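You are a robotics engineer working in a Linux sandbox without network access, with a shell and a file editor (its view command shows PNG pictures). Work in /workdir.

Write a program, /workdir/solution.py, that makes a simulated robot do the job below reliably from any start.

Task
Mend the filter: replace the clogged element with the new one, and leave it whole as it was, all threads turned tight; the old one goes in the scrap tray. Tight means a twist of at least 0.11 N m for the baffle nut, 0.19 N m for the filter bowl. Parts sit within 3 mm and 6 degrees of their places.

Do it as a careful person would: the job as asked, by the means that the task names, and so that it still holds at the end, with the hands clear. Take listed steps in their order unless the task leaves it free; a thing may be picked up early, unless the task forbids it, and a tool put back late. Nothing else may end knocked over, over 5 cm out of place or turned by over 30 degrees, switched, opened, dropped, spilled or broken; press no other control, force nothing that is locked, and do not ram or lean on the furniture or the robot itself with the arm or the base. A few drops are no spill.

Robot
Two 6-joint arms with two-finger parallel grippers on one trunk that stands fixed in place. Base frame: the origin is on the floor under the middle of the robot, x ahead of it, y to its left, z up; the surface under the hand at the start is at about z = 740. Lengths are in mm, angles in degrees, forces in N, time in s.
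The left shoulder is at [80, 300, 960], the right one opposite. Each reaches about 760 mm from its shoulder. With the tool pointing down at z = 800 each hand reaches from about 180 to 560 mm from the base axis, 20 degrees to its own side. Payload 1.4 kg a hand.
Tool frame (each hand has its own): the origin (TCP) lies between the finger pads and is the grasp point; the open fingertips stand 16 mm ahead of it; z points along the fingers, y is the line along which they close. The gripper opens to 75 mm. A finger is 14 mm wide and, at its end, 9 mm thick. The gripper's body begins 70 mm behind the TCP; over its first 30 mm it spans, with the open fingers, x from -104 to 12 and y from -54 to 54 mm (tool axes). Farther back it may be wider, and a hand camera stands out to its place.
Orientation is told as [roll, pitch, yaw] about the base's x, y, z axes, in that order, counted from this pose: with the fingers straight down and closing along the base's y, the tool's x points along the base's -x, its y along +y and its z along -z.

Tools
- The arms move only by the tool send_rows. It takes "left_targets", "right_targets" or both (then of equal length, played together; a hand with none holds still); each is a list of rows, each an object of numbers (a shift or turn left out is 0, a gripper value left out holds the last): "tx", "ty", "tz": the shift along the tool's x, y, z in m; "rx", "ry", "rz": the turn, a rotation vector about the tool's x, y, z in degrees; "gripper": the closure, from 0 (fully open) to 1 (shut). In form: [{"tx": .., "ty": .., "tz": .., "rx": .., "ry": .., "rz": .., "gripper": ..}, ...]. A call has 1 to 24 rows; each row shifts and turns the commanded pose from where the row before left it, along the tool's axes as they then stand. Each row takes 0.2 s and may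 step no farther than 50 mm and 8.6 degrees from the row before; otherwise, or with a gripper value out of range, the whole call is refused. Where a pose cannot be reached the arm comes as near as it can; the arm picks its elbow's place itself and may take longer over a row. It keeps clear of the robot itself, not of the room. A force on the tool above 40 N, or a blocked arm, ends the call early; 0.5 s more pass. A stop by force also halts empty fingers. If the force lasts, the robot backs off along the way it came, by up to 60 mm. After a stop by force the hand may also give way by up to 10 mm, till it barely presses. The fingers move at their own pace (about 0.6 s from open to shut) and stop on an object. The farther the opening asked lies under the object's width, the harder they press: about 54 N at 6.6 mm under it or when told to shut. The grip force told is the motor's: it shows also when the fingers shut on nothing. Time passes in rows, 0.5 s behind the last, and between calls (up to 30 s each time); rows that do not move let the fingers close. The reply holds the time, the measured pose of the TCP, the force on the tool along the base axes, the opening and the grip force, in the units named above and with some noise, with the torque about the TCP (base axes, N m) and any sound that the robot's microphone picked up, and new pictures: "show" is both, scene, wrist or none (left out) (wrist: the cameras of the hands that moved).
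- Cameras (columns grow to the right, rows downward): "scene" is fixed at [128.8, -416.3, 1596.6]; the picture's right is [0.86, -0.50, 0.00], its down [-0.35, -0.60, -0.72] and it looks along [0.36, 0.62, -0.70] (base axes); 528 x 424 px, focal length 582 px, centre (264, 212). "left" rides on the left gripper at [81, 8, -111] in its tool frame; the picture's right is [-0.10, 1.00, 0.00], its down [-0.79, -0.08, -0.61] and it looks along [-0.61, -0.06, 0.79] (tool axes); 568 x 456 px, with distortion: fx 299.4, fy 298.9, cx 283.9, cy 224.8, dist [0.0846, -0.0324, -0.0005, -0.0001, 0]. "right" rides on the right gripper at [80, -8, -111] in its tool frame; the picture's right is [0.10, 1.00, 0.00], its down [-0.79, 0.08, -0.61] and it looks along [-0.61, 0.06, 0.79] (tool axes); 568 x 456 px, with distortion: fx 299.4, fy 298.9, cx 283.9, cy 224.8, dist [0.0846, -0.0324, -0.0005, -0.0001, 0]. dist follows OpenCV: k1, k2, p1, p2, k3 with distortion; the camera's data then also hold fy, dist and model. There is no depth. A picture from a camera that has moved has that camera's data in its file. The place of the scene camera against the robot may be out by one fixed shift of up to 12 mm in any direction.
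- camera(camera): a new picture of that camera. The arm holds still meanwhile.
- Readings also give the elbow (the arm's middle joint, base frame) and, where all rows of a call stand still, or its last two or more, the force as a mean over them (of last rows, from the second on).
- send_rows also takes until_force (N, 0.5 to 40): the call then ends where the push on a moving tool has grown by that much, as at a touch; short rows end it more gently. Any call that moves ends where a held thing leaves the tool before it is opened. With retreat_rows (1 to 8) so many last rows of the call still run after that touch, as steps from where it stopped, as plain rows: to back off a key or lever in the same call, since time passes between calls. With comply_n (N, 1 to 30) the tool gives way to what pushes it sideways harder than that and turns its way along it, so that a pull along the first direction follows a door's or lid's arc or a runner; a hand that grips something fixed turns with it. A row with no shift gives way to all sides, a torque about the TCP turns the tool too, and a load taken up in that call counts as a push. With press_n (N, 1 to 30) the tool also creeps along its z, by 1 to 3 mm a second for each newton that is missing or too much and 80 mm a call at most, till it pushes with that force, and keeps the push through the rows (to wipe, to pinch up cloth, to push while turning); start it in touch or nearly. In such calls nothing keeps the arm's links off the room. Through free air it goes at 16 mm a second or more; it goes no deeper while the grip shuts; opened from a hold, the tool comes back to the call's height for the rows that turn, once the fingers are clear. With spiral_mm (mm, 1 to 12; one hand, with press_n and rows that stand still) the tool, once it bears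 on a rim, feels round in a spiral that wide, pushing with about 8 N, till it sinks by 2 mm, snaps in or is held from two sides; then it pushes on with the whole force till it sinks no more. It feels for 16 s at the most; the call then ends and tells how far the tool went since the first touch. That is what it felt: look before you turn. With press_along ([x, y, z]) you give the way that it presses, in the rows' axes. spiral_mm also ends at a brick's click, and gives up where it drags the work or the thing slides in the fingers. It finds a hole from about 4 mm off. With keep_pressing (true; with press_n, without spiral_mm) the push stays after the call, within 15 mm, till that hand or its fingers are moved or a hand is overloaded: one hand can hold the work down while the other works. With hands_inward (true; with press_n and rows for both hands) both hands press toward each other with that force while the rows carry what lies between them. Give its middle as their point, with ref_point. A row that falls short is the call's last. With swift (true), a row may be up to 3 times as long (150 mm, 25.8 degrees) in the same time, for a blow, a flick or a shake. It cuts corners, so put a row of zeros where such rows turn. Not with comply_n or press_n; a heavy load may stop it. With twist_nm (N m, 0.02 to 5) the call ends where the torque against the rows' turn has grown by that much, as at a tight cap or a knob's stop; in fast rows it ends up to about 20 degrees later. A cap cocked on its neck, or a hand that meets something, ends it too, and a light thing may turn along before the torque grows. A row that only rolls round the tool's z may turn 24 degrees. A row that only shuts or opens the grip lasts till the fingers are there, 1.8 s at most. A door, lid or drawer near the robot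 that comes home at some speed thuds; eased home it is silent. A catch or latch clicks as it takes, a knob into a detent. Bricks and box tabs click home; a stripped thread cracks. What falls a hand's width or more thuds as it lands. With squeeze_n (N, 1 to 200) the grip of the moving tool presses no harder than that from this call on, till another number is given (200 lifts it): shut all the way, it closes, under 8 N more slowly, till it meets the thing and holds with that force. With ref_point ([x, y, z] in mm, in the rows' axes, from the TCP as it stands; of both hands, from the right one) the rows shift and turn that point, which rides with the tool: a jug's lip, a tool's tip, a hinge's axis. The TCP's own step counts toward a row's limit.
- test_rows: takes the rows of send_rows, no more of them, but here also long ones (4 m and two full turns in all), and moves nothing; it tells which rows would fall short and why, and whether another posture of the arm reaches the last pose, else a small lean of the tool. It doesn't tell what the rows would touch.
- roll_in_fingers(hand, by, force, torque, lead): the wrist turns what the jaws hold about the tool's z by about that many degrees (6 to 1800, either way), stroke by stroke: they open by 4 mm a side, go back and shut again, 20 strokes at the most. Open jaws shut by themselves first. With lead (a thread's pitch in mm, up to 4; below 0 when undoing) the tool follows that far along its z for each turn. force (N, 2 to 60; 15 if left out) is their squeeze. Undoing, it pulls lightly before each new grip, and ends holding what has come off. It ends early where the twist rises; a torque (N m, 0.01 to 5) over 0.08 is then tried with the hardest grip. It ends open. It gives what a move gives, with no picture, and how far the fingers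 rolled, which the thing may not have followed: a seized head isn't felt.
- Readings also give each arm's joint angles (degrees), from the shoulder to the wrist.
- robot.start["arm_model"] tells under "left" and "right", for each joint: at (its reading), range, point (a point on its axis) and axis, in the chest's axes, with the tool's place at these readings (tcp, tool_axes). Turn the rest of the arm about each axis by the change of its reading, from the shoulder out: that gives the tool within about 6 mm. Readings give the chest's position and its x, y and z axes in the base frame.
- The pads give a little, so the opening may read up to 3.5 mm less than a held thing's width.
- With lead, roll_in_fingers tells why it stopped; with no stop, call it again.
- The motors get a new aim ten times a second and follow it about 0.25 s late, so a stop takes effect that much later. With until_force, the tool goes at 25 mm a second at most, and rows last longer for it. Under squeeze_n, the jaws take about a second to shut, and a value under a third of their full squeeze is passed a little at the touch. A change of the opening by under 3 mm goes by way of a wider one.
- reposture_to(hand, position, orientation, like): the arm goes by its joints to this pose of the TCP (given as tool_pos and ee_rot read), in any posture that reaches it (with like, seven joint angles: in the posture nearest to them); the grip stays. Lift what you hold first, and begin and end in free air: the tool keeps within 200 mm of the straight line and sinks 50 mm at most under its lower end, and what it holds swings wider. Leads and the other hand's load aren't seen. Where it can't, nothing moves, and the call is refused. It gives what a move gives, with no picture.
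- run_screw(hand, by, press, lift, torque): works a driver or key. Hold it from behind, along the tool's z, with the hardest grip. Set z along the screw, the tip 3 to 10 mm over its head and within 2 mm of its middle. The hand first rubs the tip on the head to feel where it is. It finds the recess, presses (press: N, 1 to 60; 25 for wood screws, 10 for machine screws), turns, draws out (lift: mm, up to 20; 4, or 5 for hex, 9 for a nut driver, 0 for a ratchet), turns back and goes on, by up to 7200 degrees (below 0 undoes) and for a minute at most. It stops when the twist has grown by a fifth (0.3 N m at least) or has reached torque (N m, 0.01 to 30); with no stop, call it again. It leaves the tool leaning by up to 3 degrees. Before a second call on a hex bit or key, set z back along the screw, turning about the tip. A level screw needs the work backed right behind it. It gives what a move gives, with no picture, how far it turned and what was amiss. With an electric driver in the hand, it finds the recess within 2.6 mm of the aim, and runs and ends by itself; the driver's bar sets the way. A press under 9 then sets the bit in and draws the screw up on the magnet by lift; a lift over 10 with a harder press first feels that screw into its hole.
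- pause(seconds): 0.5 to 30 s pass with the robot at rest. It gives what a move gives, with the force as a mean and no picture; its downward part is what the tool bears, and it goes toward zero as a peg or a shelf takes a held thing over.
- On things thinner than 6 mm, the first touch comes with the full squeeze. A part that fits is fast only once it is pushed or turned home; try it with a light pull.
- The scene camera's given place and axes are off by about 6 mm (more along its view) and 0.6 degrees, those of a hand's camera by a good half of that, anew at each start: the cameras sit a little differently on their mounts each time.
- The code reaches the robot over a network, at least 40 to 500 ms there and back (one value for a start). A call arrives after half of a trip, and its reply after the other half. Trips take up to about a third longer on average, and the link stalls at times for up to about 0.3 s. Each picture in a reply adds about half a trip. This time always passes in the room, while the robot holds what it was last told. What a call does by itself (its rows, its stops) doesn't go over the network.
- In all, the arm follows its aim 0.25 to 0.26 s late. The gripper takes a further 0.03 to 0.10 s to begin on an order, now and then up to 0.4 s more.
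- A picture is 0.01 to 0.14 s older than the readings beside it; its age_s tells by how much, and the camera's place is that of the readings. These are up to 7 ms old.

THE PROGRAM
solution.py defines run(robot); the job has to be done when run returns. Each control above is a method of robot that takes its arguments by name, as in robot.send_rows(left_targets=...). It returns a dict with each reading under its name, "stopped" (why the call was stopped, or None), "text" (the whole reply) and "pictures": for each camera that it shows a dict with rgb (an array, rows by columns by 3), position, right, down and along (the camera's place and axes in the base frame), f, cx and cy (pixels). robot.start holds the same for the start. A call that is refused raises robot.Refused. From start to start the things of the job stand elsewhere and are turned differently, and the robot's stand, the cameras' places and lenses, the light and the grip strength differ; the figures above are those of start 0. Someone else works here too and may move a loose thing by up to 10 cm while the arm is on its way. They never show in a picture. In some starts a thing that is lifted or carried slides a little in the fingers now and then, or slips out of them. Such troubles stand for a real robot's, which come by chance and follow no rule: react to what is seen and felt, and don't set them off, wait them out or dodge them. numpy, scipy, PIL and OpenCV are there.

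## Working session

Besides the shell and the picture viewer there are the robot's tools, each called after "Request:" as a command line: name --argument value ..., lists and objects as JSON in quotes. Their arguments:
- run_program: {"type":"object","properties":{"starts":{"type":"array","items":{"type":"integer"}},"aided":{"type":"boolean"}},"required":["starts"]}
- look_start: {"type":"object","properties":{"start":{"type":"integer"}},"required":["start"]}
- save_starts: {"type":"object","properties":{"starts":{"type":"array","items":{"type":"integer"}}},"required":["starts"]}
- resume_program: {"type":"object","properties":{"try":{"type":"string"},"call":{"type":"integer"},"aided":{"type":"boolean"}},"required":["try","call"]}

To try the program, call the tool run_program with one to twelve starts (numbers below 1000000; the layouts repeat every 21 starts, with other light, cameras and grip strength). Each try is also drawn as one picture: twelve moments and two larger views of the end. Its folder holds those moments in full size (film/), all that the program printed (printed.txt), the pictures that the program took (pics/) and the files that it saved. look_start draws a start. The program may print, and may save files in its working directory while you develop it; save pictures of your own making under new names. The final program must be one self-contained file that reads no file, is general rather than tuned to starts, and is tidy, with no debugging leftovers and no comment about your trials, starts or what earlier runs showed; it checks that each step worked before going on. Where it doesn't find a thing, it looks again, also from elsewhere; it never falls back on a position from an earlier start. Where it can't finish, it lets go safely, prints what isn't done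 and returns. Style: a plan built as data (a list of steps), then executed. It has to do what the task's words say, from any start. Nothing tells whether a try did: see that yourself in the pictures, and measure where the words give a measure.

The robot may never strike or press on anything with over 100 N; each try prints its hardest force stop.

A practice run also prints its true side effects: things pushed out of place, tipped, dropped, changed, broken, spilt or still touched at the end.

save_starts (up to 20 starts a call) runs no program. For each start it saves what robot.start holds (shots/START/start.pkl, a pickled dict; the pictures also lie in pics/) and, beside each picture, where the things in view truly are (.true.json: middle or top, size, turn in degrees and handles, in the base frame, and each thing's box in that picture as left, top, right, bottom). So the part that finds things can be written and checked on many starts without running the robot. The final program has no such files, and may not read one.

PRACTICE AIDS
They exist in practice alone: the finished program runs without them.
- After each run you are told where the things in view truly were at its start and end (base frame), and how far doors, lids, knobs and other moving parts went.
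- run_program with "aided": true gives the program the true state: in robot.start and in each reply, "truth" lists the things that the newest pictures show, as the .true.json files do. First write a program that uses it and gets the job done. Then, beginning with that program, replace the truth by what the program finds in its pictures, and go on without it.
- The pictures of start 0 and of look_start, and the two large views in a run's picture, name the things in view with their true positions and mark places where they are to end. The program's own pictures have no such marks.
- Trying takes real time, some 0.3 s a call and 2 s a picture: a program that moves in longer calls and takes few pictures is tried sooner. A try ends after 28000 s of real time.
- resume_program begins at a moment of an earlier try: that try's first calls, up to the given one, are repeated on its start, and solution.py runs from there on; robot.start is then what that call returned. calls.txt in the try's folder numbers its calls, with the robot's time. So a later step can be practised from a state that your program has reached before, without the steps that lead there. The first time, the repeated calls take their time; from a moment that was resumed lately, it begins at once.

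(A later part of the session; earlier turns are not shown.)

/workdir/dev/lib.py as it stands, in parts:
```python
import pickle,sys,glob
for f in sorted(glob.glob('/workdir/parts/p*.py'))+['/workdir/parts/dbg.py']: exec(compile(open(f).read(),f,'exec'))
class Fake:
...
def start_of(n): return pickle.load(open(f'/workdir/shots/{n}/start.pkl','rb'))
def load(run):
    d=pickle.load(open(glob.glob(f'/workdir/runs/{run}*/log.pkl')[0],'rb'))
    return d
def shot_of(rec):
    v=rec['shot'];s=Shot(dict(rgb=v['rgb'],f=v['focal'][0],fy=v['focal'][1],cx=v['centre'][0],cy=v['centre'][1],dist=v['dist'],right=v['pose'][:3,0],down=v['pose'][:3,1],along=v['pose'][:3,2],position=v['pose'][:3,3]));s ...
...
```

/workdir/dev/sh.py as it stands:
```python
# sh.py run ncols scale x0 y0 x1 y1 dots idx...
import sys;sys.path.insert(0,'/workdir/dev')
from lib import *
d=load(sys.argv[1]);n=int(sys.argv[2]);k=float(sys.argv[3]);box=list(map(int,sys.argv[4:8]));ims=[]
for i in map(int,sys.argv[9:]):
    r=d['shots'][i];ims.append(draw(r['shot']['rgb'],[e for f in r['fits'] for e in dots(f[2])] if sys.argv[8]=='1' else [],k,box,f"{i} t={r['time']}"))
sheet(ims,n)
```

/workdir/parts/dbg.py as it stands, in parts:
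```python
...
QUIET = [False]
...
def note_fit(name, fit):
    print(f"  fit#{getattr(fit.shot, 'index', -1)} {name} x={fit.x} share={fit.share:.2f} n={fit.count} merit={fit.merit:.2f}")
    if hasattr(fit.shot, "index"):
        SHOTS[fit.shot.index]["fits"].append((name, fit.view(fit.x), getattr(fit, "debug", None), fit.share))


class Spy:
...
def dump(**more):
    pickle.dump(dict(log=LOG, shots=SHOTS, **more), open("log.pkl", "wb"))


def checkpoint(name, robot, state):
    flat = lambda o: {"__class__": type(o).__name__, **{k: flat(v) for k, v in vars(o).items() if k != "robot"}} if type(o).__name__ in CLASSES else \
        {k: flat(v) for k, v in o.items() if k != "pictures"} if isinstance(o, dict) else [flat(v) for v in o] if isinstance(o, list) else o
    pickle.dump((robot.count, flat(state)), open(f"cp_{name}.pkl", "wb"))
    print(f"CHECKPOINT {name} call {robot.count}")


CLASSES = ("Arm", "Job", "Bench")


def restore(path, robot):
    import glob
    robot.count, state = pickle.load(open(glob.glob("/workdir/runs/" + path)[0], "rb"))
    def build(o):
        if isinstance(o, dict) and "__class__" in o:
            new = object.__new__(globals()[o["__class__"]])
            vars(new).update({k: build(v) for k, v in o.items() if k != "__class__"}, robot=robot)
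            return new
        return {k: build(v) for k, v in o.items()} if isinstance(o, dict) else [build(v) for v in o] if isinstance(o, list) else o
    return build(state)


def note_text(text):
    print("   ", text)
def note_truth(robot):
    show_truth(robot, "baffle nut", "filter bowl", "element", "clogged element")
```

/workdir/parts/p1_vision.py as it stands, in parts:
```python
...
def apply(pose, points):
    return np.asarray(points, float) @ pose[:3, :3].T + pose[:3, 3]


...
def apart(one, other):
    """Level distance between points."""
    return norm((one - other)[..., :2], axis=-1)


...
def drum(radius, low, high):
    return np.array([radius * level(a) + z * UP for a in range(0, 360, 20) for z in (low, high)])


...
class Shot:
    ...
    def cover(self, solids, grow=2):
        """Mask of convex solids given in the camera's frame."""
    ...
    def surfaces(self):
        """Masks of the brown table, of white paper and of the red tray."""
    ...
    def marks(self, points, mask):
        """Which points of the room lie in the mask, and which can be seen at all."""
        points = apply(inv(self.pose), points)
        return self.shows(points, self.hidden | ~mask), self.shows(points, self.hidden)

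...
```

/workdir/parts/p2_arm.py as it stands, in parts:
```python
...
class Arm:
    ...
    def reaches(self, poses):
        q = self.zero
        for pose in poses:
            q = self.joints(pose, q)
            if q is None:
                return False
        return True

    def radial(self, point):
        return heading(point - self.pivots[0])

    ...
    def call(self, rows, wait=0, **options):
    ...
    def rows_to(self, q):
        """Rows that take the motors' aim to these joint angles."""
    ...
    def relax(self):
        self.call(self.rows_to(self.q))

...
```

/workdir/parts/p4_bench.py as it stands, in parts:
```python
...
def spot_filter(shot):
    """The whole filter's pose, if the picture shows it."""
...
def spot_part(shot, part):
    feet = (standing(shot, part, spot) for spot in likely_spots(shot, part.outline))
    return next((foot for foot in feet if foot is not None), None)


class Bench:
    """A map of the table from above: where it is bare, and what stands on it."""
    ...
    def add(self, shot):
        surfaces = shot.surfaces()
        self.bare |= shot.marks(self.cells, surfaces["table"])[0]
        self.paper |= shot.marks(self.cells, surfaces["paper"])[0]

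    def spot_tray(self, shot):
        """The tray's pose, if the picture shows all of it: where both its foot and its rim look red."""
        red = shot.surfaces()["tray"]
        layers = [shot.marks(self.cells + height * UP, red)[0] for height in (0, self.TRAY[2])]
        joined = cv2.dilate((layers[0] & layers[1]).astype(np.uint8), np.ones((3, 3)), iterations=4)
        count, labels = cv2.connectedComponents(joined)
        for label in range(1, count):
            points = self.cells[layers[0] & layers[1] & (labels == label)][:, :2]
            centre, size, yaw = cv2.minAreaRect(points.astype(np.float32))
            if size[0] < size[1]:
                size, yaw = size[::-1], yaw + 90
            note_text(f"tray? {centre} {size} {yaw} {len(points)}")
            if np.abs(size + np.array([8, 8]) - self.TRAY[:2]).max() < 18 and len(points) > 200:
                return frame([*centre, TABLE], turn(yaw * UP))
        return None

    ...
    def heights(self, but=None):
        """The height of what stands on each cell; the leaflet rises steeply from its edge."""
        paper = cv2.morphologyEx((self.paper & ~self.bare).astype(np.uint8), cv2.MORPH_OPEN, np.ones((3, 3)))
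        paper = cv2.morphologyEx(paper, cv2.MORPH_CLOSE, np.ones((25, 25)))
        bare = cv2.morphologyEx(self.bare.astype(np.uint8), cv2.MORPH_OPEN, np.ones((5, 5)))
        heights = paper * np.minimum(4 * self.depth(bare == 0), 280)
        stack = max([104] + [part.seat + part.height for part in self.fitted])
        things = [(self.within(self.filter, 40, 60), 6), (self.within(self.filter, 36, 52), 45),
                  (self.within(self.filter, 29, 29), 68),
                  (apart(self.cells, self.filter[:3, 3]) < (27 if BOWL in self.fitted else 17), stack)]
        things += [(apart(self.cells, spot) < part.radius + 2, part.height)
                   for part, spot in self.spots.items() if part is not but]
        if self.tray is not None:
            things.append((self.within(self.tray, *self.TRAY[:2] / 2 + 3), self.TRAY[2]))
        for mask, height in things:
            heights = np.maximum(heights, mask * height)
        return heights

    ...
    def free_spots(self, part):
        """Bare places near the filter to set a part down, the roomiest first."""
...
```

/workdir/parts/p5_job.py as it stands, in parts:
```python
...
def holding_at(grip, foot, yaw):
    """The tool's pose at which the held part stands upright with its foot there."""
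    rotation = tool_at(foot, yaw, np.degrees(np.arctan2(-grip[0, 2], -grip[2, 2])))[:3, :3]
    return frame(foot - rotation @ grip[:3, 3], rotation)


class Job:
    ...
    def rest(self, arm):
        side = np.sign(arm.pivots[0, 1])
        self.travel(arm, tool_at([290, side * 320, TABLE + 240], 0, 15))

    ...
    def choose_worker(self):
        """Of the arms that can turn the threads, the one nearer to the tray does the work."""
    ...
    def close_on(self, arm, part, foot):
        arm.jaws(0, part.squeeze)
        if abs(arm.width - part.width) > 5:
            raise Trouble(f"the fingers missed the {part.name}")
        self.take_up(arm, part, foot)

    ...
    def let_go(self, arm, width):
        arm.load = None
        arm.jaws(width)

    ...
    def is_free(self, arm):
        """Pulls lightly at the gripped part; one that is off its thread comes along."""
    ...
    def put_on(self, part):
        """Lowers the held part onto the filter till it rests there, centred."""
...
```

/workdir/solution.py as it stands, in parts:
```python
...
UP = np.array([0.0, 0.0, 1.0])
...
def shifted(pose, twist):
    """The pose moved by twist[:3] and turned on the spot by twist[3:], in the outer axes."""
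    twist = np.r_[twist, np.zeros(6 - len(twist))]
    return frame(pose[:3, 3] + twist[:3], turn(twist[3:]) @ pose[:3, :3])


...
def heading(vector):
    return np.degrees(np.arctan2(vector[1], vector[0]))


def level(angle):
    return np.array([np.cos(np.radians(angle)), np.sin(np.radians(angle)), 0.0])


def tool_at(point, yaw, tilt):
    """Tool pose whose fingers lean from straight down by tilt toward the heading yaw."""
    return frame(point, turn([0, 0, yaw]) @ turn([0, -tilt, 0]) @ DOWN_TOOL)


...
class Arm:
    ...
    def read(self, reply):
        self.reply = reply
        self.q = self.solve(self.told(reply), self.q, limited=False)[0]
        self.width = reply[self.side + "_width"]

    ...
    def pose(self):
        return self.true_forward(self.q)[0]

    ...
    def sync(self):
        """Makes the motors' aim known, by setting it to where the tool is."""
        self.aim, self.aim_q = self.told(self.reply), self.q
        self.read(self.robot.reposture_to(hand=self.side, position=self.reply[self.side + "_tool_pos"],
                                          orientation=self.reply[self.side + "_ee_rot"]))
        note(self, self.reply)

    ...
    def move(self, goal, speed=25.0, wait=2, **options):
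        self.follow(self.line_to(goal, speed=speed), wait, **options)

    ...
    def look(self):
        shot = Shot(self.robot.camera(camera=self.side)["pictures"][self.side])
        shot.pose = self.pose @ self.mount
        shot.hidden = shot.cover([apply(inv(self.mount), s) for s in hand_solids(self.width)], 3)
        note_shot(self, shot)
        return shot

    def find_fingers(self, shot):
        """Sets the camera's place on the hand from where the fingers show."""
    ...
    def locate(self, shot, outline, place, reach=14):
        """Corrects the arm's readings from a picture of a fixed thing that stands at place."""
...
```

```bash
cd /workdir && python3 - <<'E'
p=open('parts/dbg.py').read()
a=p.index('def checkpoint');b=p.index('CLASSES =')
p=p[:a]+'''def checkpoint(name, robot, state):
    class P(pickle.Pickler):
        def persistent_id(self, o):
            if o is robot: return ("robot", "")
            if isinstance(o, Part): return ("global", next(k for k in ("BOWL", "NUT", "CLOGGED", "ELEMENT") if globals()[k] is o))
            if isinstance(o, type) and o.__name__ in CLASSES: return ("global", o.__name__)
    with open(f"cp_{name}.pkl", "wb") as f:
        P(f).dump((robot.count, state))
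    print(f"CHECKPOINT {name} call {robot.count}")


def resume(path, robot):
    import glob
    class U(pickle.Unpickler):
        def persistent_load(self, k):
            return robot if k[0] == "robot" else globals()[k[1]]
    count, state = U(open(glob.glob("/workdir/runs/" + path)[0], "rb")).load()
    if robot is not None:
        robot.count = count
    return state


'''+p[b:]
p=p.replace('''    print(f"  fit#{getattr(fit.shot, 'index', -1)} {name}''','''    if fit.share > .5 or name != "near": print(f"  fit#{getattr(fit.shot, 'index', -1)} {name}''')
open('parts/dbg.py','w').write(p)
E
cat > dev/mk.sh <<'E'
cd /workdir; cat parts/p[1-5]*.py parts/dbg.py "$@" > solution.py; python3 -m py_compile solution.py
E
cat > dev/e6.py <<'E'


def run(robot):
    robot = Spy(robot)
    try:
        S = restore("008*/cp_nut_off.pkl", robot)
        a, place = S["a"], S["place"]
        class F: start = pickle.load(open("/workdir/shots/3/start.pkl", "rb"))
        job = Job(F)
        job.robot = job.arms[1].robot = robot
        job.arms[0] = job.worker = job.active = a
        a.load, a.grip = NUT, inv(tool_at(18 * UP, 0, 30))
        b = job.bench
        b.filter, b.fitted, b.spots = place, [CLOGGED], {BOWL: np.array([282., -49, 740])}
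        a.sync()
        r = job.arms[1]
        r.sync(); r.move(shifted(r.pose, [-30, 0, 70])); job.rest(r); r.find_fingers(r.look())
        job.put_on(NUT)
        a.relax(); job.let_go(a, 60); job.locate(a); note_truth(robot)
        a.read(robot.pause(seconds=2)); job.locate(a); note_truth(robot)
        job.close_on(a, NUT, job.axis + 101.7 * UP); job.locate(a); note_truth(robot)
        print("free", job.is_free(a))
        a.move(holding_at(a.grip, job.axis + 122 * UP, heading(-a.pose[:3, 0])), speed=8)
        b.fitted.remove(NUT)
        steps = [("map_bench",), ("set_aside", NUT), ("take_off", CLOGGED), ("scrap", CLOGGED), ("fetch", ELEMENT), ("put_on", ELEMENT), ("leave_seated", ELEMENT),
                 ("fetch", NUT), ("put_on", NUT), ("start_thread", NUT), ("run_down", NUT), ("tighten", NUT), ("leave_seated", NUT),
                 ("fetch", BOWL), ("put_on", BOWL), ("start_thread", BOWL), ("run_down", BOWL), ("tighten", BOWL), ("leave_seated", BOWL)]
        for i, (name, *args) in enumerate(steps):
            checkpoint(f"{i}", robot, job)
            print("=====", i, name, [x.name for x in args])
            getattr(job, name)(*args)
        job.rest(a)
    finally:
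        dump()
E
sh dev/mk.sh dev/e6.py; cat > dev/t.py <<'E'
import sys,time;sys.path.insert(0,'/workdir/dev')
from lib import *
from lay import things
d=load('008');b=Bench()
for i in range(4):
    sh=shot_of(d['shots'][i]);t=time.time();f=spot_filter(sh);print(i,None if f is None else (f[:3,3],heading(f[:3,0])),time.time()-t);b.add(sh);t=b.spot_tray(sh);print(spot_part(sh,ELEMENT))
    if t is not None:b.tray=t
    if f is not None:b.filter=f
b.spots[ELEMENT]=np.array([283.,-1,740])
h=b.heights();im=np.dstack([h.clip(0,255),b.bare*150,b.paper*150]).astype(np.uint8)
for i,s in zip(range(5),b.free_spots(BOWL)): print(s);im[apart(b.cells,s)<8]=255
cv2.imwrite('dev/z.png',cv2.resize(im[::-1,::-1,::-1],None,fx=4,fy=4,interpolation=0))
s=start_of(3)
j=Job(Fake(s));j.bench=b;j.choose_worker();print(j.worker.side)
for a in j.arms:
    print(a.reaches([tool_at([290, np.sign(a.pivots[0,1]) * 320, TABLE + 240], 0, 15)]),[a.reaches([tool_at(np.array([x,y,990.])-100*level(a.radial(np.array([x,y,0]))),a.radial(np.array([x,y,0])),15)]) for x,y in SURVEY])
E
python3 dev/t.py | grep -v fit#
```

```text
0 (array([451.36, -53.38, 740.  ]), np.float64(-42.63767635932774)) 2.5010392665863037
    tray? (619.3243408203125, 70.94598388671875) (139.97996520996094, 107.60675811767578) 46.84761428833008 490
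[294.36  -5.45 740.77]
1 (array([444.97, -57.  , 740.  ]), np.float64(-42.48753636764248)) 1.9608867168426514
    tray? (568.1922607421875, 17.4615535736084) (98.60761260986328, 24.806941986083984) 150.2551155090332 68
    tray? (627.2000122070312, 129.60000610351562) (60.81118392944336, 43.84061813354492) 8.130101203918457 67
[288.35  -9.14 740.26]
2 (array([441.56, -58.95, 740.  ]), np.float64(-42.55744622244776)) 1.7453956604003906
    tray? (604.6438598632812, 67.11644744873047) (138.1839141845703, 106.51676940917969) 47.121097564697266 516
[284.69 -10.83 741.79]
3 (array([442.35, -57.8 , 740.  ]), np.float64(-42.056889475510275)) 1.5024983882904053
    tray? (604.7876586914062, 70.73287963867188) (139.4924774169922, 108.61046600341797) 47.121097564697266 528
[285.09 -10.95 740.81]
[ 350. -165.  740.]
[ 370. -180.  740.]
[ 330. -145.  740.]
[420.  85. 740.]
[ 310. -125.  740.]
left
True [True, True, True, False, True, True, False, True, True]
True [True, True, False, True, True, False, True, True, True]
```

View /workdir/dev/z.png

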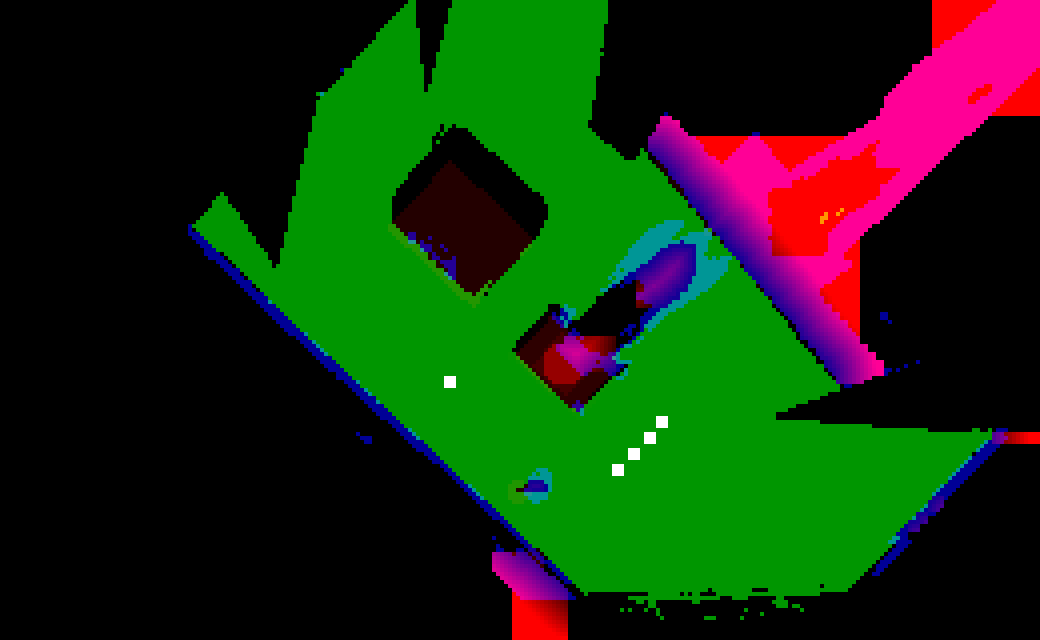

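```bash
cd /workdir && python3 - <<'E'
p=open('parts/p4_bench.py').read()
p=p.replace('''        self.paper |= shot.marks(self.cells, surfaces["paper"])[0]
''','''        glass = shot.cover([apply(inv(shot.pose) @ self.filter, drum(32, 0, 160))]) > 0
        behind = apply(inv(self.filter), self.cells)[..., 0] > 40
        self.paper |= behind & shot.marks(self.cells, surfaces["paper"] & ~glass)[0]
''')
p=p.replace("np.abs(size + np.array([8, 8]) - self.TRAY[:2]).max() < 18","np.abs(size - self.TRAY[:2]).max() < 16")
p=p.replace('''        paper = cv2.morphologyEx((self.paper & ~self.bare).astype(np.uint8), cv2.MORPH_OPEN, np.ones((3, 3)))
''','''        paper = cv2.morphologyEx((self.paper & ~self.bare).astype(np.uint8), cv2.MORPH_OPEN, np.ones((4, 4)))
''')
open('parts/p4_bench.py','w').write(p)
E
sh dev/mk.sh dev/e6.py
```

```text
(no output)
```

Request:
resume_program --try "runs/008_start3" --call 167 --aided true

```text
start 3: the program crashed; ended at 435 s after 2 calls; force stops 0; side effects: filter baffle is still touched; picture: runs/011_start3/film.png
truly, at the start (base frame, mm): element middle [283.0, -1.0, 756.0], turned -79.0 degrees; baffle nut middle [437.0, -55.0, 842.0], turned -135.0 degrees; filter bowl middle [437.0, -55.0, 844.0], turned -135.0 degrees; scrap tray top [600.0, 65.0, 744.0], turned -135.0 degrees; leaflet middle [600.0, -344.0, 873.0], turned -143.0 degrees; scrap tray middle [600.0, 65.0, 757.0], turned -135.0 degrees
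truly, at the end (base frame, mm): element middle [283.0, -1.0, 756.0], turned -79.0 degrees; baffle nut middle [432.0, -53.0, 871.0], turned -159.0 degrees; filter bowl middle [282.0, -48.0, 786.0], turned -132.0 degrees; clogged element middle [437.0, -55.0, 820.0], turned -135.0 degrees; scrap tray top [600.0, 65.0, 744.0], turned -135.0 degrees; leaflet middle [600.0, -344.0, 873.0], turned -143.0 degrees; scrap tray middle [600.0, 65.0, 757.0], turned -135.0 degrees
  168 t=433.8 l p=[432.88 -53.31 882.72] lead=[-0.07 -0.31  0.2  -0.29 -0.02  0.1 ] F=[0.6, -0.3, 0.1] T=[0.01, -0.04, 0.01] w=31.0 g=16.1  
Traceback (most recent call last):
  File "solution.py", line 1349, in run
    r.sync(); r.move(shifted(r.pose, [-30, 0, 70])); job.rest(r); r.find_fingers(r.look())
    ~~~~~~^^
  File "solution.py", line 447, in sync
    note(self, self.reply)
    ~~~~^^^^^^^^^^^^^^^^^^
  File "solution.py", line 1240, in note
    LOG.append(dict(side=h, q=arm.q.copy(), aim=arm.aim_q.copy(), pose=arm.pose, reply=r, error=arm.error.copy(), friction=arm.friction.copy()))
                                                                                                                           ^^^^^^^^^^^^
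AttributeError: 'Arm' object has no attribute 'friction'
```

```bash
cd /workdir && sed -i 's/, friction=arm.friction.copy()//' parts/dbg.py; sh dev/mk.sh dev/e6.py; python3 -m pyflakes solution.py 2>&1 | head; wc -l solution.py parts/*
```

```text
python3.13: No module named pyflakes
  1366 solution.py
   105 parts/dbg.py
   294 parts/p1_vision.py
   264 parts/p2_arm.py
    93 parts/p3_models.py
   127 parts/p4_bench.py
   449 parts/p5_job.py
  2698 total
```

Request:
resume_program --try "runs/008_start3" --call 167 --aided true

```text
start 3: the program crashed; ended at 482 s after 42 calls; force stops 0; side effects: filter baffle is still touched; picture: runs/012_start3/film.png
truly, at the start (base frame, mm): element middle [283.0, -1.0, 756.0], turned -79.0 degrees; baffle nut middle [437.0, -55.0, 842.0], turned -135.0 degrees; filter bowl middle [437.0, -55.0, 844.0], turned -135.0 degrees; scrap tray top [600.0, 65.0, 744.0], turned -135.0 degrees; leaflet middle [600.0, -344.0, 873.0], turned -143.0 degrees; scrap tray middle [600.0, 65.0, 757.0], turned -135.0 degrees
truly, at the end (base frame, mm): element middle [283.0, -1.0, 756.0], turned -79.0 degrees; baffle nut middle [433.0, -55.0, 864.0], turned -85.0 degrees; filter bowl middle [282.0, -48.0, 786.0], turned -132.0 degrees; clogged element middle [437.0, -55.0, 820.0], turned -135.0 degrees; scrap tray top [600.0, 65.0, 744.0], turned -135.0 degrees; scrap tray middle [600.0, 65.0, 757.0], turned -135.0 degrees; leaflet middle [600.0, -344.0, 873.0], turned -143.0 degrees
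836.0]
  fit#8 locate x=[-0.14  0.    0.04 -0.03 -0.   -0.02] share=0.96 n=47 merit=0.89
  TRUTH baffle nut [434.0, -56.0, 849.0] yaw -85.0 tilt 4 [842.0, 857.0]
  TRUTH filter bowl [282.0, -48.0, 786.0] yaw -132.0 tilt 0 [740.0, 832.0]
  TRUTH element [283.0, -1.0, 756.0] yaw -79.0 tilt 0 [740.0, 772.0]
  TRUTH clogged element [437.0, -55.0, 820.0] yaw -135.0 tilt 0 [804.0, 836.0]
  206 t=478.7 l p=[436.74 -54.72 859.69] lead=[-0.02  0.11 -0.1   0.11 -0.08  0.05] F=[-0.4, 0.7, -0.1] T=[0.03, 0.03, 0.01] w=30.9 g=25.3  
  fit#9 locate x=[ 0.05  0.03  0.12 -0.    0.03  0.01] share=0.98 n=48 merit=0.90
  TRUTH baffle nut [434.0, -56.0, 849.0] yaw -85.0 tilt 4 [841.0, 857.0]
  TRUTH filter bowl [282.0, -48.0, 786.0] yaw -132.0 tilt 0 [740.0, 832.0]
  TRUTH element [283.0, -1.0, 756.0] yaw -79.0 tilt 0 [740.0, 772.0]
  TRUTH clogged element [437.0, -55.0, 820.0] yaw -135.0 tilt 0 [804.0, 836.0]
  208 t=480.7 l p=[435.59 -53.74 867.35] lead=[-0.01 -0.   -0.91  0.35  0.05 -0.02] F=[-1.8, 3.1, -1.3] T=[-0.01, -0.02, 0.04] w=30.9 g=25.7  
    rise 7.6
free True
  209 t=482.1 l p=[435.93 -53.89 875.94] lead=[-0.02 -1.5  -1.27  0.83 -0.05 -0.74] F=[-0.3, 0.9, -0.9] T=[0.01, 0.02, 0.02] w=30.9 g=25.0  
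CHECKPOINT 0 call 209
===== 0 map_bench []
Traceback (most recent call last):
  File "solution.py", line 1363, in run
    getattr(job, name)(*args)
    ~~~~~~~~~~~~~~~~~~^^^^^^^
  File "solution.py", line 916, in map_bench
    shot = self.peer(apply(bench.filter, offset))
  File "solution.py", line 864, in peer
    self.travel(arm, pose)
    ~~~~~~~~~~~^^^^^^^^^^^
  File "solution.py", line 841, in travel
    arm.move(shifted(ends[0], min(lifts[0], 60) * UP), shifted(hover(ends[0], max(lifts[0] - 60, 0)), min(lifts[0], 60) * UP),
    ~~~~~~~~^^^^^^^^^^^^^^^^^^^^^^^^^^^^^^^^^^^^^^^^^^^^^^^^^^^^^^^^^^^^^^^^^^^^^^^^^^^^^^^^^^^^^^^^^^^^^^^^^^^^^^^^^^^^^^^^^^
  File "solution.py", line 491, in move
    self.follow(poses[1:], **options)
    ~~~~~~~~~~~^^^^^^^^^^^^^^^^^^^^^^
  File "solution.py", line 474, in follow
    raise Trouble(f"a pose is out of the {self.side} arm's reach")
<run_path>.Trouble: a pose is out of the left arm's reach
```

```bash
cd /workdir && grep -v 'TRUTH [fec]' runs/012_start3/printed.txt | head -80 | cut -c1-200
```

```text
  168 t=433.8 l p=[433.1  -53.71 883.21] lead=[-0.13 -0.39  0.45 -0.46 -0.14  0.05] F=[2.0, -1.6, 0.6] T=[0.03, -0.02, 0.0] w=31.0 g=16.1  
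  169 t=434.6 r p=[ 397.6 -304.2  884.3] lead=[ 0.06 -0.06  0.05 -0.09  0.1   0.06] F=[0.6, 0.2, 0.7] T=[0.0, -0.02, 0.02] w=74.8 g=0.0  
  170 t=436.5 r p=[ 367.3 -304.1  954. ] lead=[-0.06 -1.28 -0.89  0.63 -0.1  -0.06] F=[-0.8, 0.4, -1.7] T=[0.0, -0.03, -0.01] w=74.8 g=0.0  
  171 t=438.7 r p=[ 288.7  -319.5   983.29] lead=[-0.47 -0.13  0.78 -0.94 -0.78 -0.62] F=[0.1, 0.7, 0.1] T=[0.02, 0.03, -0.02] w=74.8 g=0.0  
  fit#0 fingers x=[ 0.4  -3.33  6.85  0.27  0.06 -0.12] share=0.94 n=73 merit=0.87
  173 t=441.0 l p=[426.85 -46.39 911.93] lead=[-0.2   0.56  0.1  -1.19 -0.33 -0.69] F=[-0.6, 0.2, -0.6] T=[0.02, 0.06, 0.04] w=31.0 g=15.3  
  174 t=441.9 l p=[426.57 -46.79 912.33] lead=[-0.1  -0.    0.1  -0.1  -0.15 -0.08] F=[-1.1, -0.6, -0.5] T=[-0.01, -0.03, 0.01] w=31.0 g=16.3  
  fit#1 locate x=[ 0.61 -0.19  0.45 -0.06 -0.04 -0.03] share=0.95 n=35 merit=0.90
  fit#1 near x=[-1.2   0.01 -0.03  0.05  0.09 -0.  ] share=1.00 n=34 merit=0.98
  176 t=444.0 l p=[434.45 -53.18 882.64] lead=[-0.26  1.2  -1.21 -1.25 -0.09 -0.63] F=[-1.8, 2.2, 0.3] T=[-0.02, 0.02, 0.03] w=31.0 g=16.9  
  177 t=447.3 l p=[437.36 -52.71 882.79] lead=[ 0.31  2.03 -2.58  1.67  0.74  0.88] F=[-2.8, 4.1, -0.9] T=[-0.04, -0.02, -0.02] w=31.0 g=15.6  
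  fit#2 locate x=[ 3.58 -0.84  0.16 -0.1  -0.27  0.09] share=0.95 n=39 merit=0.88
  fit#2 near x=[ 0.26  0.08 -0.15  0.06 -0.28 -0.  ] share=0.94 n=32 merit=0.94
  179 t=449.2 l p=[437.58 -52.14 867.05] lead=[ 0.38 -1.6   0.4  -0.53 -0.53  0.44] F=[2.1, -2.2, -0.9] T=[0.0, 0.07, 0.01] w=31.0 g=16.0  
  fit#3 locate x=[-1.68  1.92 -1.69  0.19  0.01  0.22] share=1.00 n=46 merit=0.83
  fit#3 near x=[ 1.47  0.09 -0.78 -0.06 -1.03 -0.  ] share=0.80 n=28 merit=0.75
  181 t=450.9 l p=[435.21 -51.24 865.57] lead=[ 0.04 -2.25  0.05 -1.27 -0.9  -0.04] F=[-0.5, 0.2, -0.7] T=[0.05, 0.0, 0.0] w=31.0 g=16.1  
  182 t=452.0 l p=[435.68 -53.88 868.59] lead=[ 0.04 -2.42 -0.14 -1.46 -0.73  0.05] F=[1.5, -1.5, -0.7] T=[0.02, -0.02, 0.0] w=31.0 g=16.0  
  183 t=453.0 l p=[439.73 -57.25 875.59] lead=[ 0.08 -2.    0.18 -0.93  0.04  0.01] F=[1.2, -2.0, 0.3] T=[0.0, 0.04, 0.0] w=31.0 g=16.1  
  184 t=454.0 l p=[435.83 -54.53 871.95] lead=[-0.03  1.32 -0.28  0.52 -0.68  0.05] F=[-1.9, 2.1, 0.0] T=[0.01, -0.05, 0.03] w=31.0 g=16.2  
  185 t=455.2 l p=[436.91 -54.79 870.03] lead=[ 0.07  1.24 -0.03 -0.87  0.68  0.02] F=[-1.0, 1.4, -0.4] T=[-0.01, 0.02, 0.0] w=31.0 g=15.8  
  186 t=456.5 l p=[435.77 -54.82 865.09] lead=[ 0.12  1.91 -2.41  1.65  0.55 -0.56] F=[-1.9, 3.5, -0.6] T=[-0.05, 0.01, 0.0] w=31.0 g=16.0  
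  fit#4 locate x=[ 0.61 -0.63  0.8  -0.12 -0.07  0.07] share=0.92 n=44 merit=0.88
  fit#4 near x=[-0.77 -0.09  0.42  0.14  0.44 -0.  ] share=0.75 n=27 merit=0.73
  188 t=458.0 l p=[436.87 -53.96 859.64] lead=[ 0.12  1.39  0.06 -0.61  0.89 -0.  ] F=[-1.0, 0.9, -0.2] T=[0.01, 0.0, -0.02] w=31.0 g=15.8  
  189 t=459.0 l p=[437.39 -54.17 860.73] lead=[ 0.03 -1.63  0.37 -0.27  0.   -0.03] F=[0.8, -0.7, -0.5] T=[-0.03, -0.01, -0.01] w=31.0 g=15.8  
  190 t=460.1 l p=[437.59 -54.08 861.03] lead=[ 0.06 -1.95 -0.06  0.08 -0.48 -0.01] F=[0.5, 0.2, -0.6] T=[0.02, -0.02, -0.01] w=31.0 g=16.2  
  191 t=461.1 l p=[436.98 -53.59 861.34] lead=[-0.02 -2.17 -0.17 -0.05 -0.63 -0.07] F=[0.2, 0.3, -1.0] T=[-0.03, -0.05, -0.02] w=31.0 g=16.0  
  192 t=462.1 l p=[437.42 -54.32 864.41] lead=[ 0.04 -2.08 -0.07 -0.67 -0.56  0.06] F=[1.0, -0.4, -1.0] T=[-0.01, -0.04, 0.01] w=31.0 g=15.9  
  fit#5 locate x=[-1.73 -0.87 -1.22  0.01  0.02 -0.02] share=0.98 n=48 merit=0.82
  fit#5 near x=[ 0.29  0.02 -0.16 -0.   -0.18  0.  ] share=0.72 n=26 merit=0.69
  194 t=463.6 l p=[438.82 -57.94 867.94] lead=[-0.06 -1.83  0.33 -0.49  0.63 -0.09] F=[3.0, -3.7, 0.1] T=[-0.04, 0.03, 0.0] w=31.0 g=16.1  
  195 t=464.6 l p=[436.6  -54.58 863.07] lead=[ 0.02  1.06 -0.24  0.51  0.76  0.06] F=[-2.0, 1.5, -0.2] T=[-0.02, -0.02, 0.0] w=31.0 g=16.5  
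  196 t=465.6 l p=[437.32 -54.49 864.55] lead=[ 0.04 -1.77  0.01 -0.72  0.79  0.06] F=[0.0, -0.2, 0.1] T=[-0.01, 0.0, 0.0] w=31.0 g=15.8  
  197 t=466.7 l p=[437.09 -54.96 862.36] lead=[-0.03  0.81  0.07 -0.87 -0.58 -0.1 ] F=[-3.3, 3.4, -0.9] T=[0.03, 0.02, 0.0] w=31.0 g=15.7  
  198 t=467.7 l p=[437.32 -55.38 863.64] lead=[-0.01 -1.87  0.09 -0.98  0.08 -0.01] F=[-0.5, 0.0, -1.0] T=[0.01, 0.04, 0.02] w=31.0 g=15.8  
  199 t=469.7 l p=[436.33 -54.51 857.82] lead=[-0.02  1.58  0.01 -0.04  0.   -0.01] F=[-0.9, 1.7, 3.2] T=[-0.01, -0.01, 0.01] w=31.0 g=15.9  
  fit#6 locate x=[ 0.86 -0.11  1.55 -0.05 -0.12 -0.02] share=0.98 n=48 merit=0.86
  fit#6 near x=[-0.01  0.21 -0.88  0.23 -9.96  0.  ] share=0.73 n=27 merit=0.63
    foot [-0.26  0.62 99.79]
  TRUTH baffle nut [435.0, -56.0, 850.0] yaw -85.0 tilt 1 [843.0, 856.0]
  201 t=471.4 l p=[437.6  -54.72 860.06] lead=[-0.    0.06  0.02  0.05 -0.08  0.07] F=[-0.6, -0.4, -0.2] T=[0.01, 0.0, 0.03] w=31.0 g=15.8  
  202 t=472.7 l p=[437.5  -54.72 860.06] lead=[-0.01  0.09 -0.03  0.07 -0.08  0.06] F=[0.4, -0.4, 1.2] T=[-0.03, -0.03, 0.04] w=59.9 g=0.1  
  fit#7 locate x=[-0.53 -0.   -0.31 -0.    0.06  0.01] share=1.00 n=49 merit=0.91
  TRUTH baffle nut [434.0, -56.0, 849.0] yaw -85.0 tilt 4 [842.0, 857.0]
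  fit#8 locate x=[-0.14  0.    0.04 -0.03 -0.   -0.02] share=0.96 n=47 merit=0.89
  TRUTH baffle nut [434.0, -56.0, 849.0] yaw -85.0 tilt 4 [842.0, 857.0]
  206 t=478.7 l p=[436.74 -54.72 859.69] lead=[-0.02  0.11 -0.1   0.11 -0.08  0.05] F=[-0.4, 0.7, -0.1] T=[0.03, 0.03, 0.01] w=30.9 g=25.3  
  fit#9 locate x=[ 0.05  0.03  0.12 -0.    0.03  0.01] share=0.98 n=48 merit=0.90
  TRUTH baffle nut [434.0, -56.0, 849.0] yaw -85.0 tilt 4 [841.0, 857.0]
  208 t=480.7 l p=[435.59 -53.74 867.35] lead=[-0.01 -0.   -0.91  0.35  0.05 -0.02] F=[-1.8, 3.1, -1.3] T=[-0.01, -0.02, 0.04] w=30.9 g=25.7  
    rise 7.6
free True
  209 t=482.1 l p=[435.93 -53.89 875.94] lead=[-0.02 -1.5  -1.27  0.83 -0.05 -0.74] F=[-0.3, 0.9, -0.9] T=[0.01, 0.02, 0.02] w=30.9 g=25.0  
CHECKPOINT 0 call 209
===== 0 map_bench []
Traceback (most recent call last):
  File "solution.py", line 1363, in run
    getattr(job, name)(*args)
    ~~~~~~~~~~~~~~~~~~^^^^^^^
  File "solution.py", line 916, in map_bench
    shot = self.peer(apply(bench.filter, offset))
  File "solution.py", line 864, in peer
    self.travel(arm, pose)
    ~~~~~~~~~~~^^^^^^^^^^^
  File "solution.py", line 841, in travel
    arm.move(shifted(ends[0], min(lifts[0], 60) * UP), shifted(hover(ends[0], max(lifts[0] - 60, 0)), min(lifts[0], 60) * UP),
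    ~~~~~~~~^^^^^^^^^^^^^^^^^^^^^^^^^^^^^^^^^^^^^^^^^^^^^^^^^^^^^^^^^^^^^^^^^^^^^^^^^^^^^^^^^^^^^^^^^^^^^^^^^^^^^^^^^^^^^^^^^^
  File "solution.py", line 491, in move
    self.follow(poses[1:], **options)
    ~~~~~~~~~~~^^^^^^^^^^^^^^^^^^^^^^
  File "solution.py", line 474, in follow
    raise Trouble(f"a pose is out of the {self.side} arm's reach")
<run_path>.Trouble: a pose is out of the left arm's reach
```

```bash
cd /workdir && cat > dev/e7.py <<'E'


def run(robot):
    robot = Spy(robot)
    try:
        S = restore("008*/cp_nut_off.pkl", robot)
        a, place = S["a"], S["place"]
        a.load = None
        C = place[:3, 3]
        QUIET[0] = True
        def say(t):
            print(f"{t:10s} t={a.reply['time']:.1f} dq={a.q - q0} lead={a.aim_q - a.q} F={a.reply['left_force']}")
        def rest(n):
            for _ in range(n):
                a.read(robot.pause(seconds=0.5)); say("pause")
        a.sync()
        for swing in (0, 73):
            a.move(tool_at(C + 150 * UP, a.radial(C), 30))
            a.sync()
            a.move(tool_at(C + 150 * UP, a.radial(C) + swing, 30))
            q0 = a.q.copy(); print("Q", q0, a.reply["left_joint angles"]); say("arrive"); rest(3)
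            for j, size in ((1, .3), (3, .2), (4, .2)) if swing == 0 else ((1, .3),):
                q0 = a.q.copy(); print("joint", j)
                for k in (0, 2, 3, 4, 5, 6, 7, 8, "p", 2, -1, -2, -3, -4, -5, -6, -7, "p", 2, 8, "p"):
                    if k == "p":
                        rest(2); continue
                    a.call(a.rows_to(q0 + np.eye(6)[j] * k * size), wait=1); say(f"aim {k * size:.1f}")
        a.sync()
        q0 = a.q.copy(); j = 1; size = .3
        for k in (0, 2, 3, 4, 5, 6, 7, 8, "p", 2, -1, -2, -3, -4, -5, -6, -7, "p"):
            if k == "p":
                rest(2); continue
            a.call(a.rows_to(q0 + np.eye(6)[j] * k * size), wait=1); say(f"aim {k * size:.1f}")
    finally:
        dump()
E
sh dev/mk.sh dev/e7.py; python3 dev/sh.py 012 3 3 190 130 370 310 1 1 2 3 4 5 6
```

```text
(no output)
```

Request:
resume_program --try "runs/008_start3" --call 167 --aided true

```text
start 3: the program ran to its end; ended at 581 s after 130 calls; force stops 0; side effects: filter baffle is still touched; picture: runs/013_start3/film.png
truly, at the start (base frame, mm): element middle [283.0, -1.0, 756.0], turned -79.0 degrees; baffle nut middle [437.0, -55.0, 842.0], turned -135.0 degrees; filter bowl middle [437.0, -55.0, 844.0], turned -135.0 degrees; scrap tray top [600.0, 65.0, 744.0], turned -135.0 degrees; leaflet middle [600.0, -344.0, 873.0], turned -143.0 degrees; scrap tray middle [600.0, 65.0, 757.0], turned -135.0 degrees
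truly, at the end (base frame, mm): element middle [283.0, -1.0, 756.0], turned -79.0 degrees; baffle nut middle [434.0, -52.0, 871.0], turned -84.0 degrees; filter bowl middle [282.0, -48.0, 786.0], turned -132.0 degrees; clogged element middle [437.0, -55.0, 820.0], turned -135.0 degrees; scrap tray top [600.0, 65.0, 744.0], turned -135.0 degrees; leaflet middle [600.0, -344.0, 873.0], turned -143.0 degrees; scrap tray middle [600.0, 65.0, 757.0], turned -135.0 degrees
d=[ 0.01  1.17 -0.49  0.05 -0.03 -0.04] F=[-0.7, 1.5, -0.4]
aim 0.0    t=558.8 dq=[-0.05 -0.02 -0.   -0.   -0.01 -0.06] lead=[0.05 0.02 0.   0.   0.01 0.06] F=[-0.1, 0.0, 0.0]
aim 0.6    t=559.9 dq=[-0.01  0.02 -0.02 -0.01 -0.   -0.01] lead=[0.01 0.58 0.02 0.01 0.   0.01] F=[-1.2, 0.6, 0.3]
aim 0.9    t=561.0 dq=[-0.04  0.28 -0.4   0.34 -0.07 -0.1 ] lead=[ 0.04  0.62  0.4  -0.34  0.07  0.1 ] F=[-2.1, 3.0, -0.4]
aim 1.2    t=562.2 dq=[-0.02  0.27 -0.16  0.24 -0.05 -0.01] lead=[ 0.02  0.93  0.16 -0.24  0.05  0.01] F=[-2.7, 3.2, -0.5]
aim 1.5    t=563.9 dq=[ 0.01  0.78 -0.3   0.28  0.01 -0.04] lead=[-0.01  0.72  0.3  -0.28 -0.01  0.04] F=[-1.4, 1.6, -0.5]
aim 1.8    t=564.9 dq=[-0.    0.78 -0.27  0.25  0.01 -0.06] lead=[ 0.    1.02  0.27 -0.25 -0.01  0.06] F=[0.6, -0.3, 0.9]
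aim 2.1    t=565.9 dq=[-0.03  0.81  0.36  0.05 -0.02 -0.02] lead=[ 0.03  1.29 -0.36 -0.05  0.02  0.02] F=[0.5, -0.5, -0.4]
aim 2.4    t=567.1 dq=[ 0.    1.51  0.31  0.11 -0.    0.  ] lead=[-0.    0.89 -0.31 -0.11  0.   -0.  ] F=[-2.6, 2.8, 0.3]
pause      t=568.2 dq=[-0.02  1.37  0.56 -0.12 -0.02 -0.08] lead=[ 0.02  1.03 -0.56  0.12  0.02  0.08] F=[-2.0, 3.3, -0.3]
pause      t=569.4 dq=[-0.    1.37  0.57 -0.13 -0.02 -0.06] lead=[ 0.    1.03 -0.57  0.13  0.02  0.06] F=[-1.8, 3.0, 0.1]
aim 0.6    t=570.6 dq=[-0.05  1.28  0.51 -0.06 -0.03 -0.05] lead=[ 0.05 -0.68 -0.51  0.06  0.03  0.05] F=[-0.4, 0.8, -1.0]
aim -0.3   t=571.8 dq=[-0.05  1.12  0.37  0.01 -0.07  0.01] lead=[ 0.05 -1.42 -0.37 -0.01  0.07 -0.01] F=[1.1, -1.6, -0.4]
aim -0.6   t=573.0 dq=[-0.05  0.75  0.2   0.08 -0.05 -0.05] lead=[ 0.05 -1.35 -0.2  -0.08  0.05  0.05] F=[0.3, -0.4, -1.6]
aim -0.9   t=574.0 dq=[-0.07  0.6   0.43 -0.12 -0.07 -0.13] lead=[ 0.07 -1.5  -0.43  0.12  0.07  0.13] F=[0.7, 0.1, -1.9]
aim -1.2   t=575.4 dq=[-0.05  0.2   0.46 -0.05 -0.01 -0.  ] lead=[ 0.05 -1.4  -0.46  0.05  0.01  0.  ] F=[0.8, -1.0, 0.2]
aim -1.5   t=576.6 dq=[-0.04 -0.15  0.48 -0.05 -0.06  0.02] lead=[ 0.04 -1.35 -0.48  0.05  0.06 -0.02] F=[-0.2, 0.9, -1.1]
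aim -1.8   t=577.7 dq=[-0.03 -0.48  0.5  -0.09 -0.01  0.03] lead=[ 0.03 -1.32 -0.5   0.09  0.01 -0.03] F=[-0.3, 0.8, 0.2]
aim -2.1   t=579.0 dq=[-0.04 -0.88  0.68 -0.28 -0.07 -0.1 ] lead=[ 0.04 -1.22 -0.68  0.28  0.07  0.1 ] F=[-1.1, 1.4, -0.2]
pause      t=580.1 dq=[ 0.03 -0.85  0.48 -0.19  0.02 -0.09] lead=[-0.03 -1.25 -0.48  0.19 -0.02  0.09] F=[-0.6, 1.3, -0.8]
pause      t=581.2 dq=[ 0.04 -0.67  0.07  0.1   0.03  0.04] lead=[-0.04 -1.43 -0.07 -0.1  -0.03 -0.04] F=[1.1, -1.1, -0.6]
```

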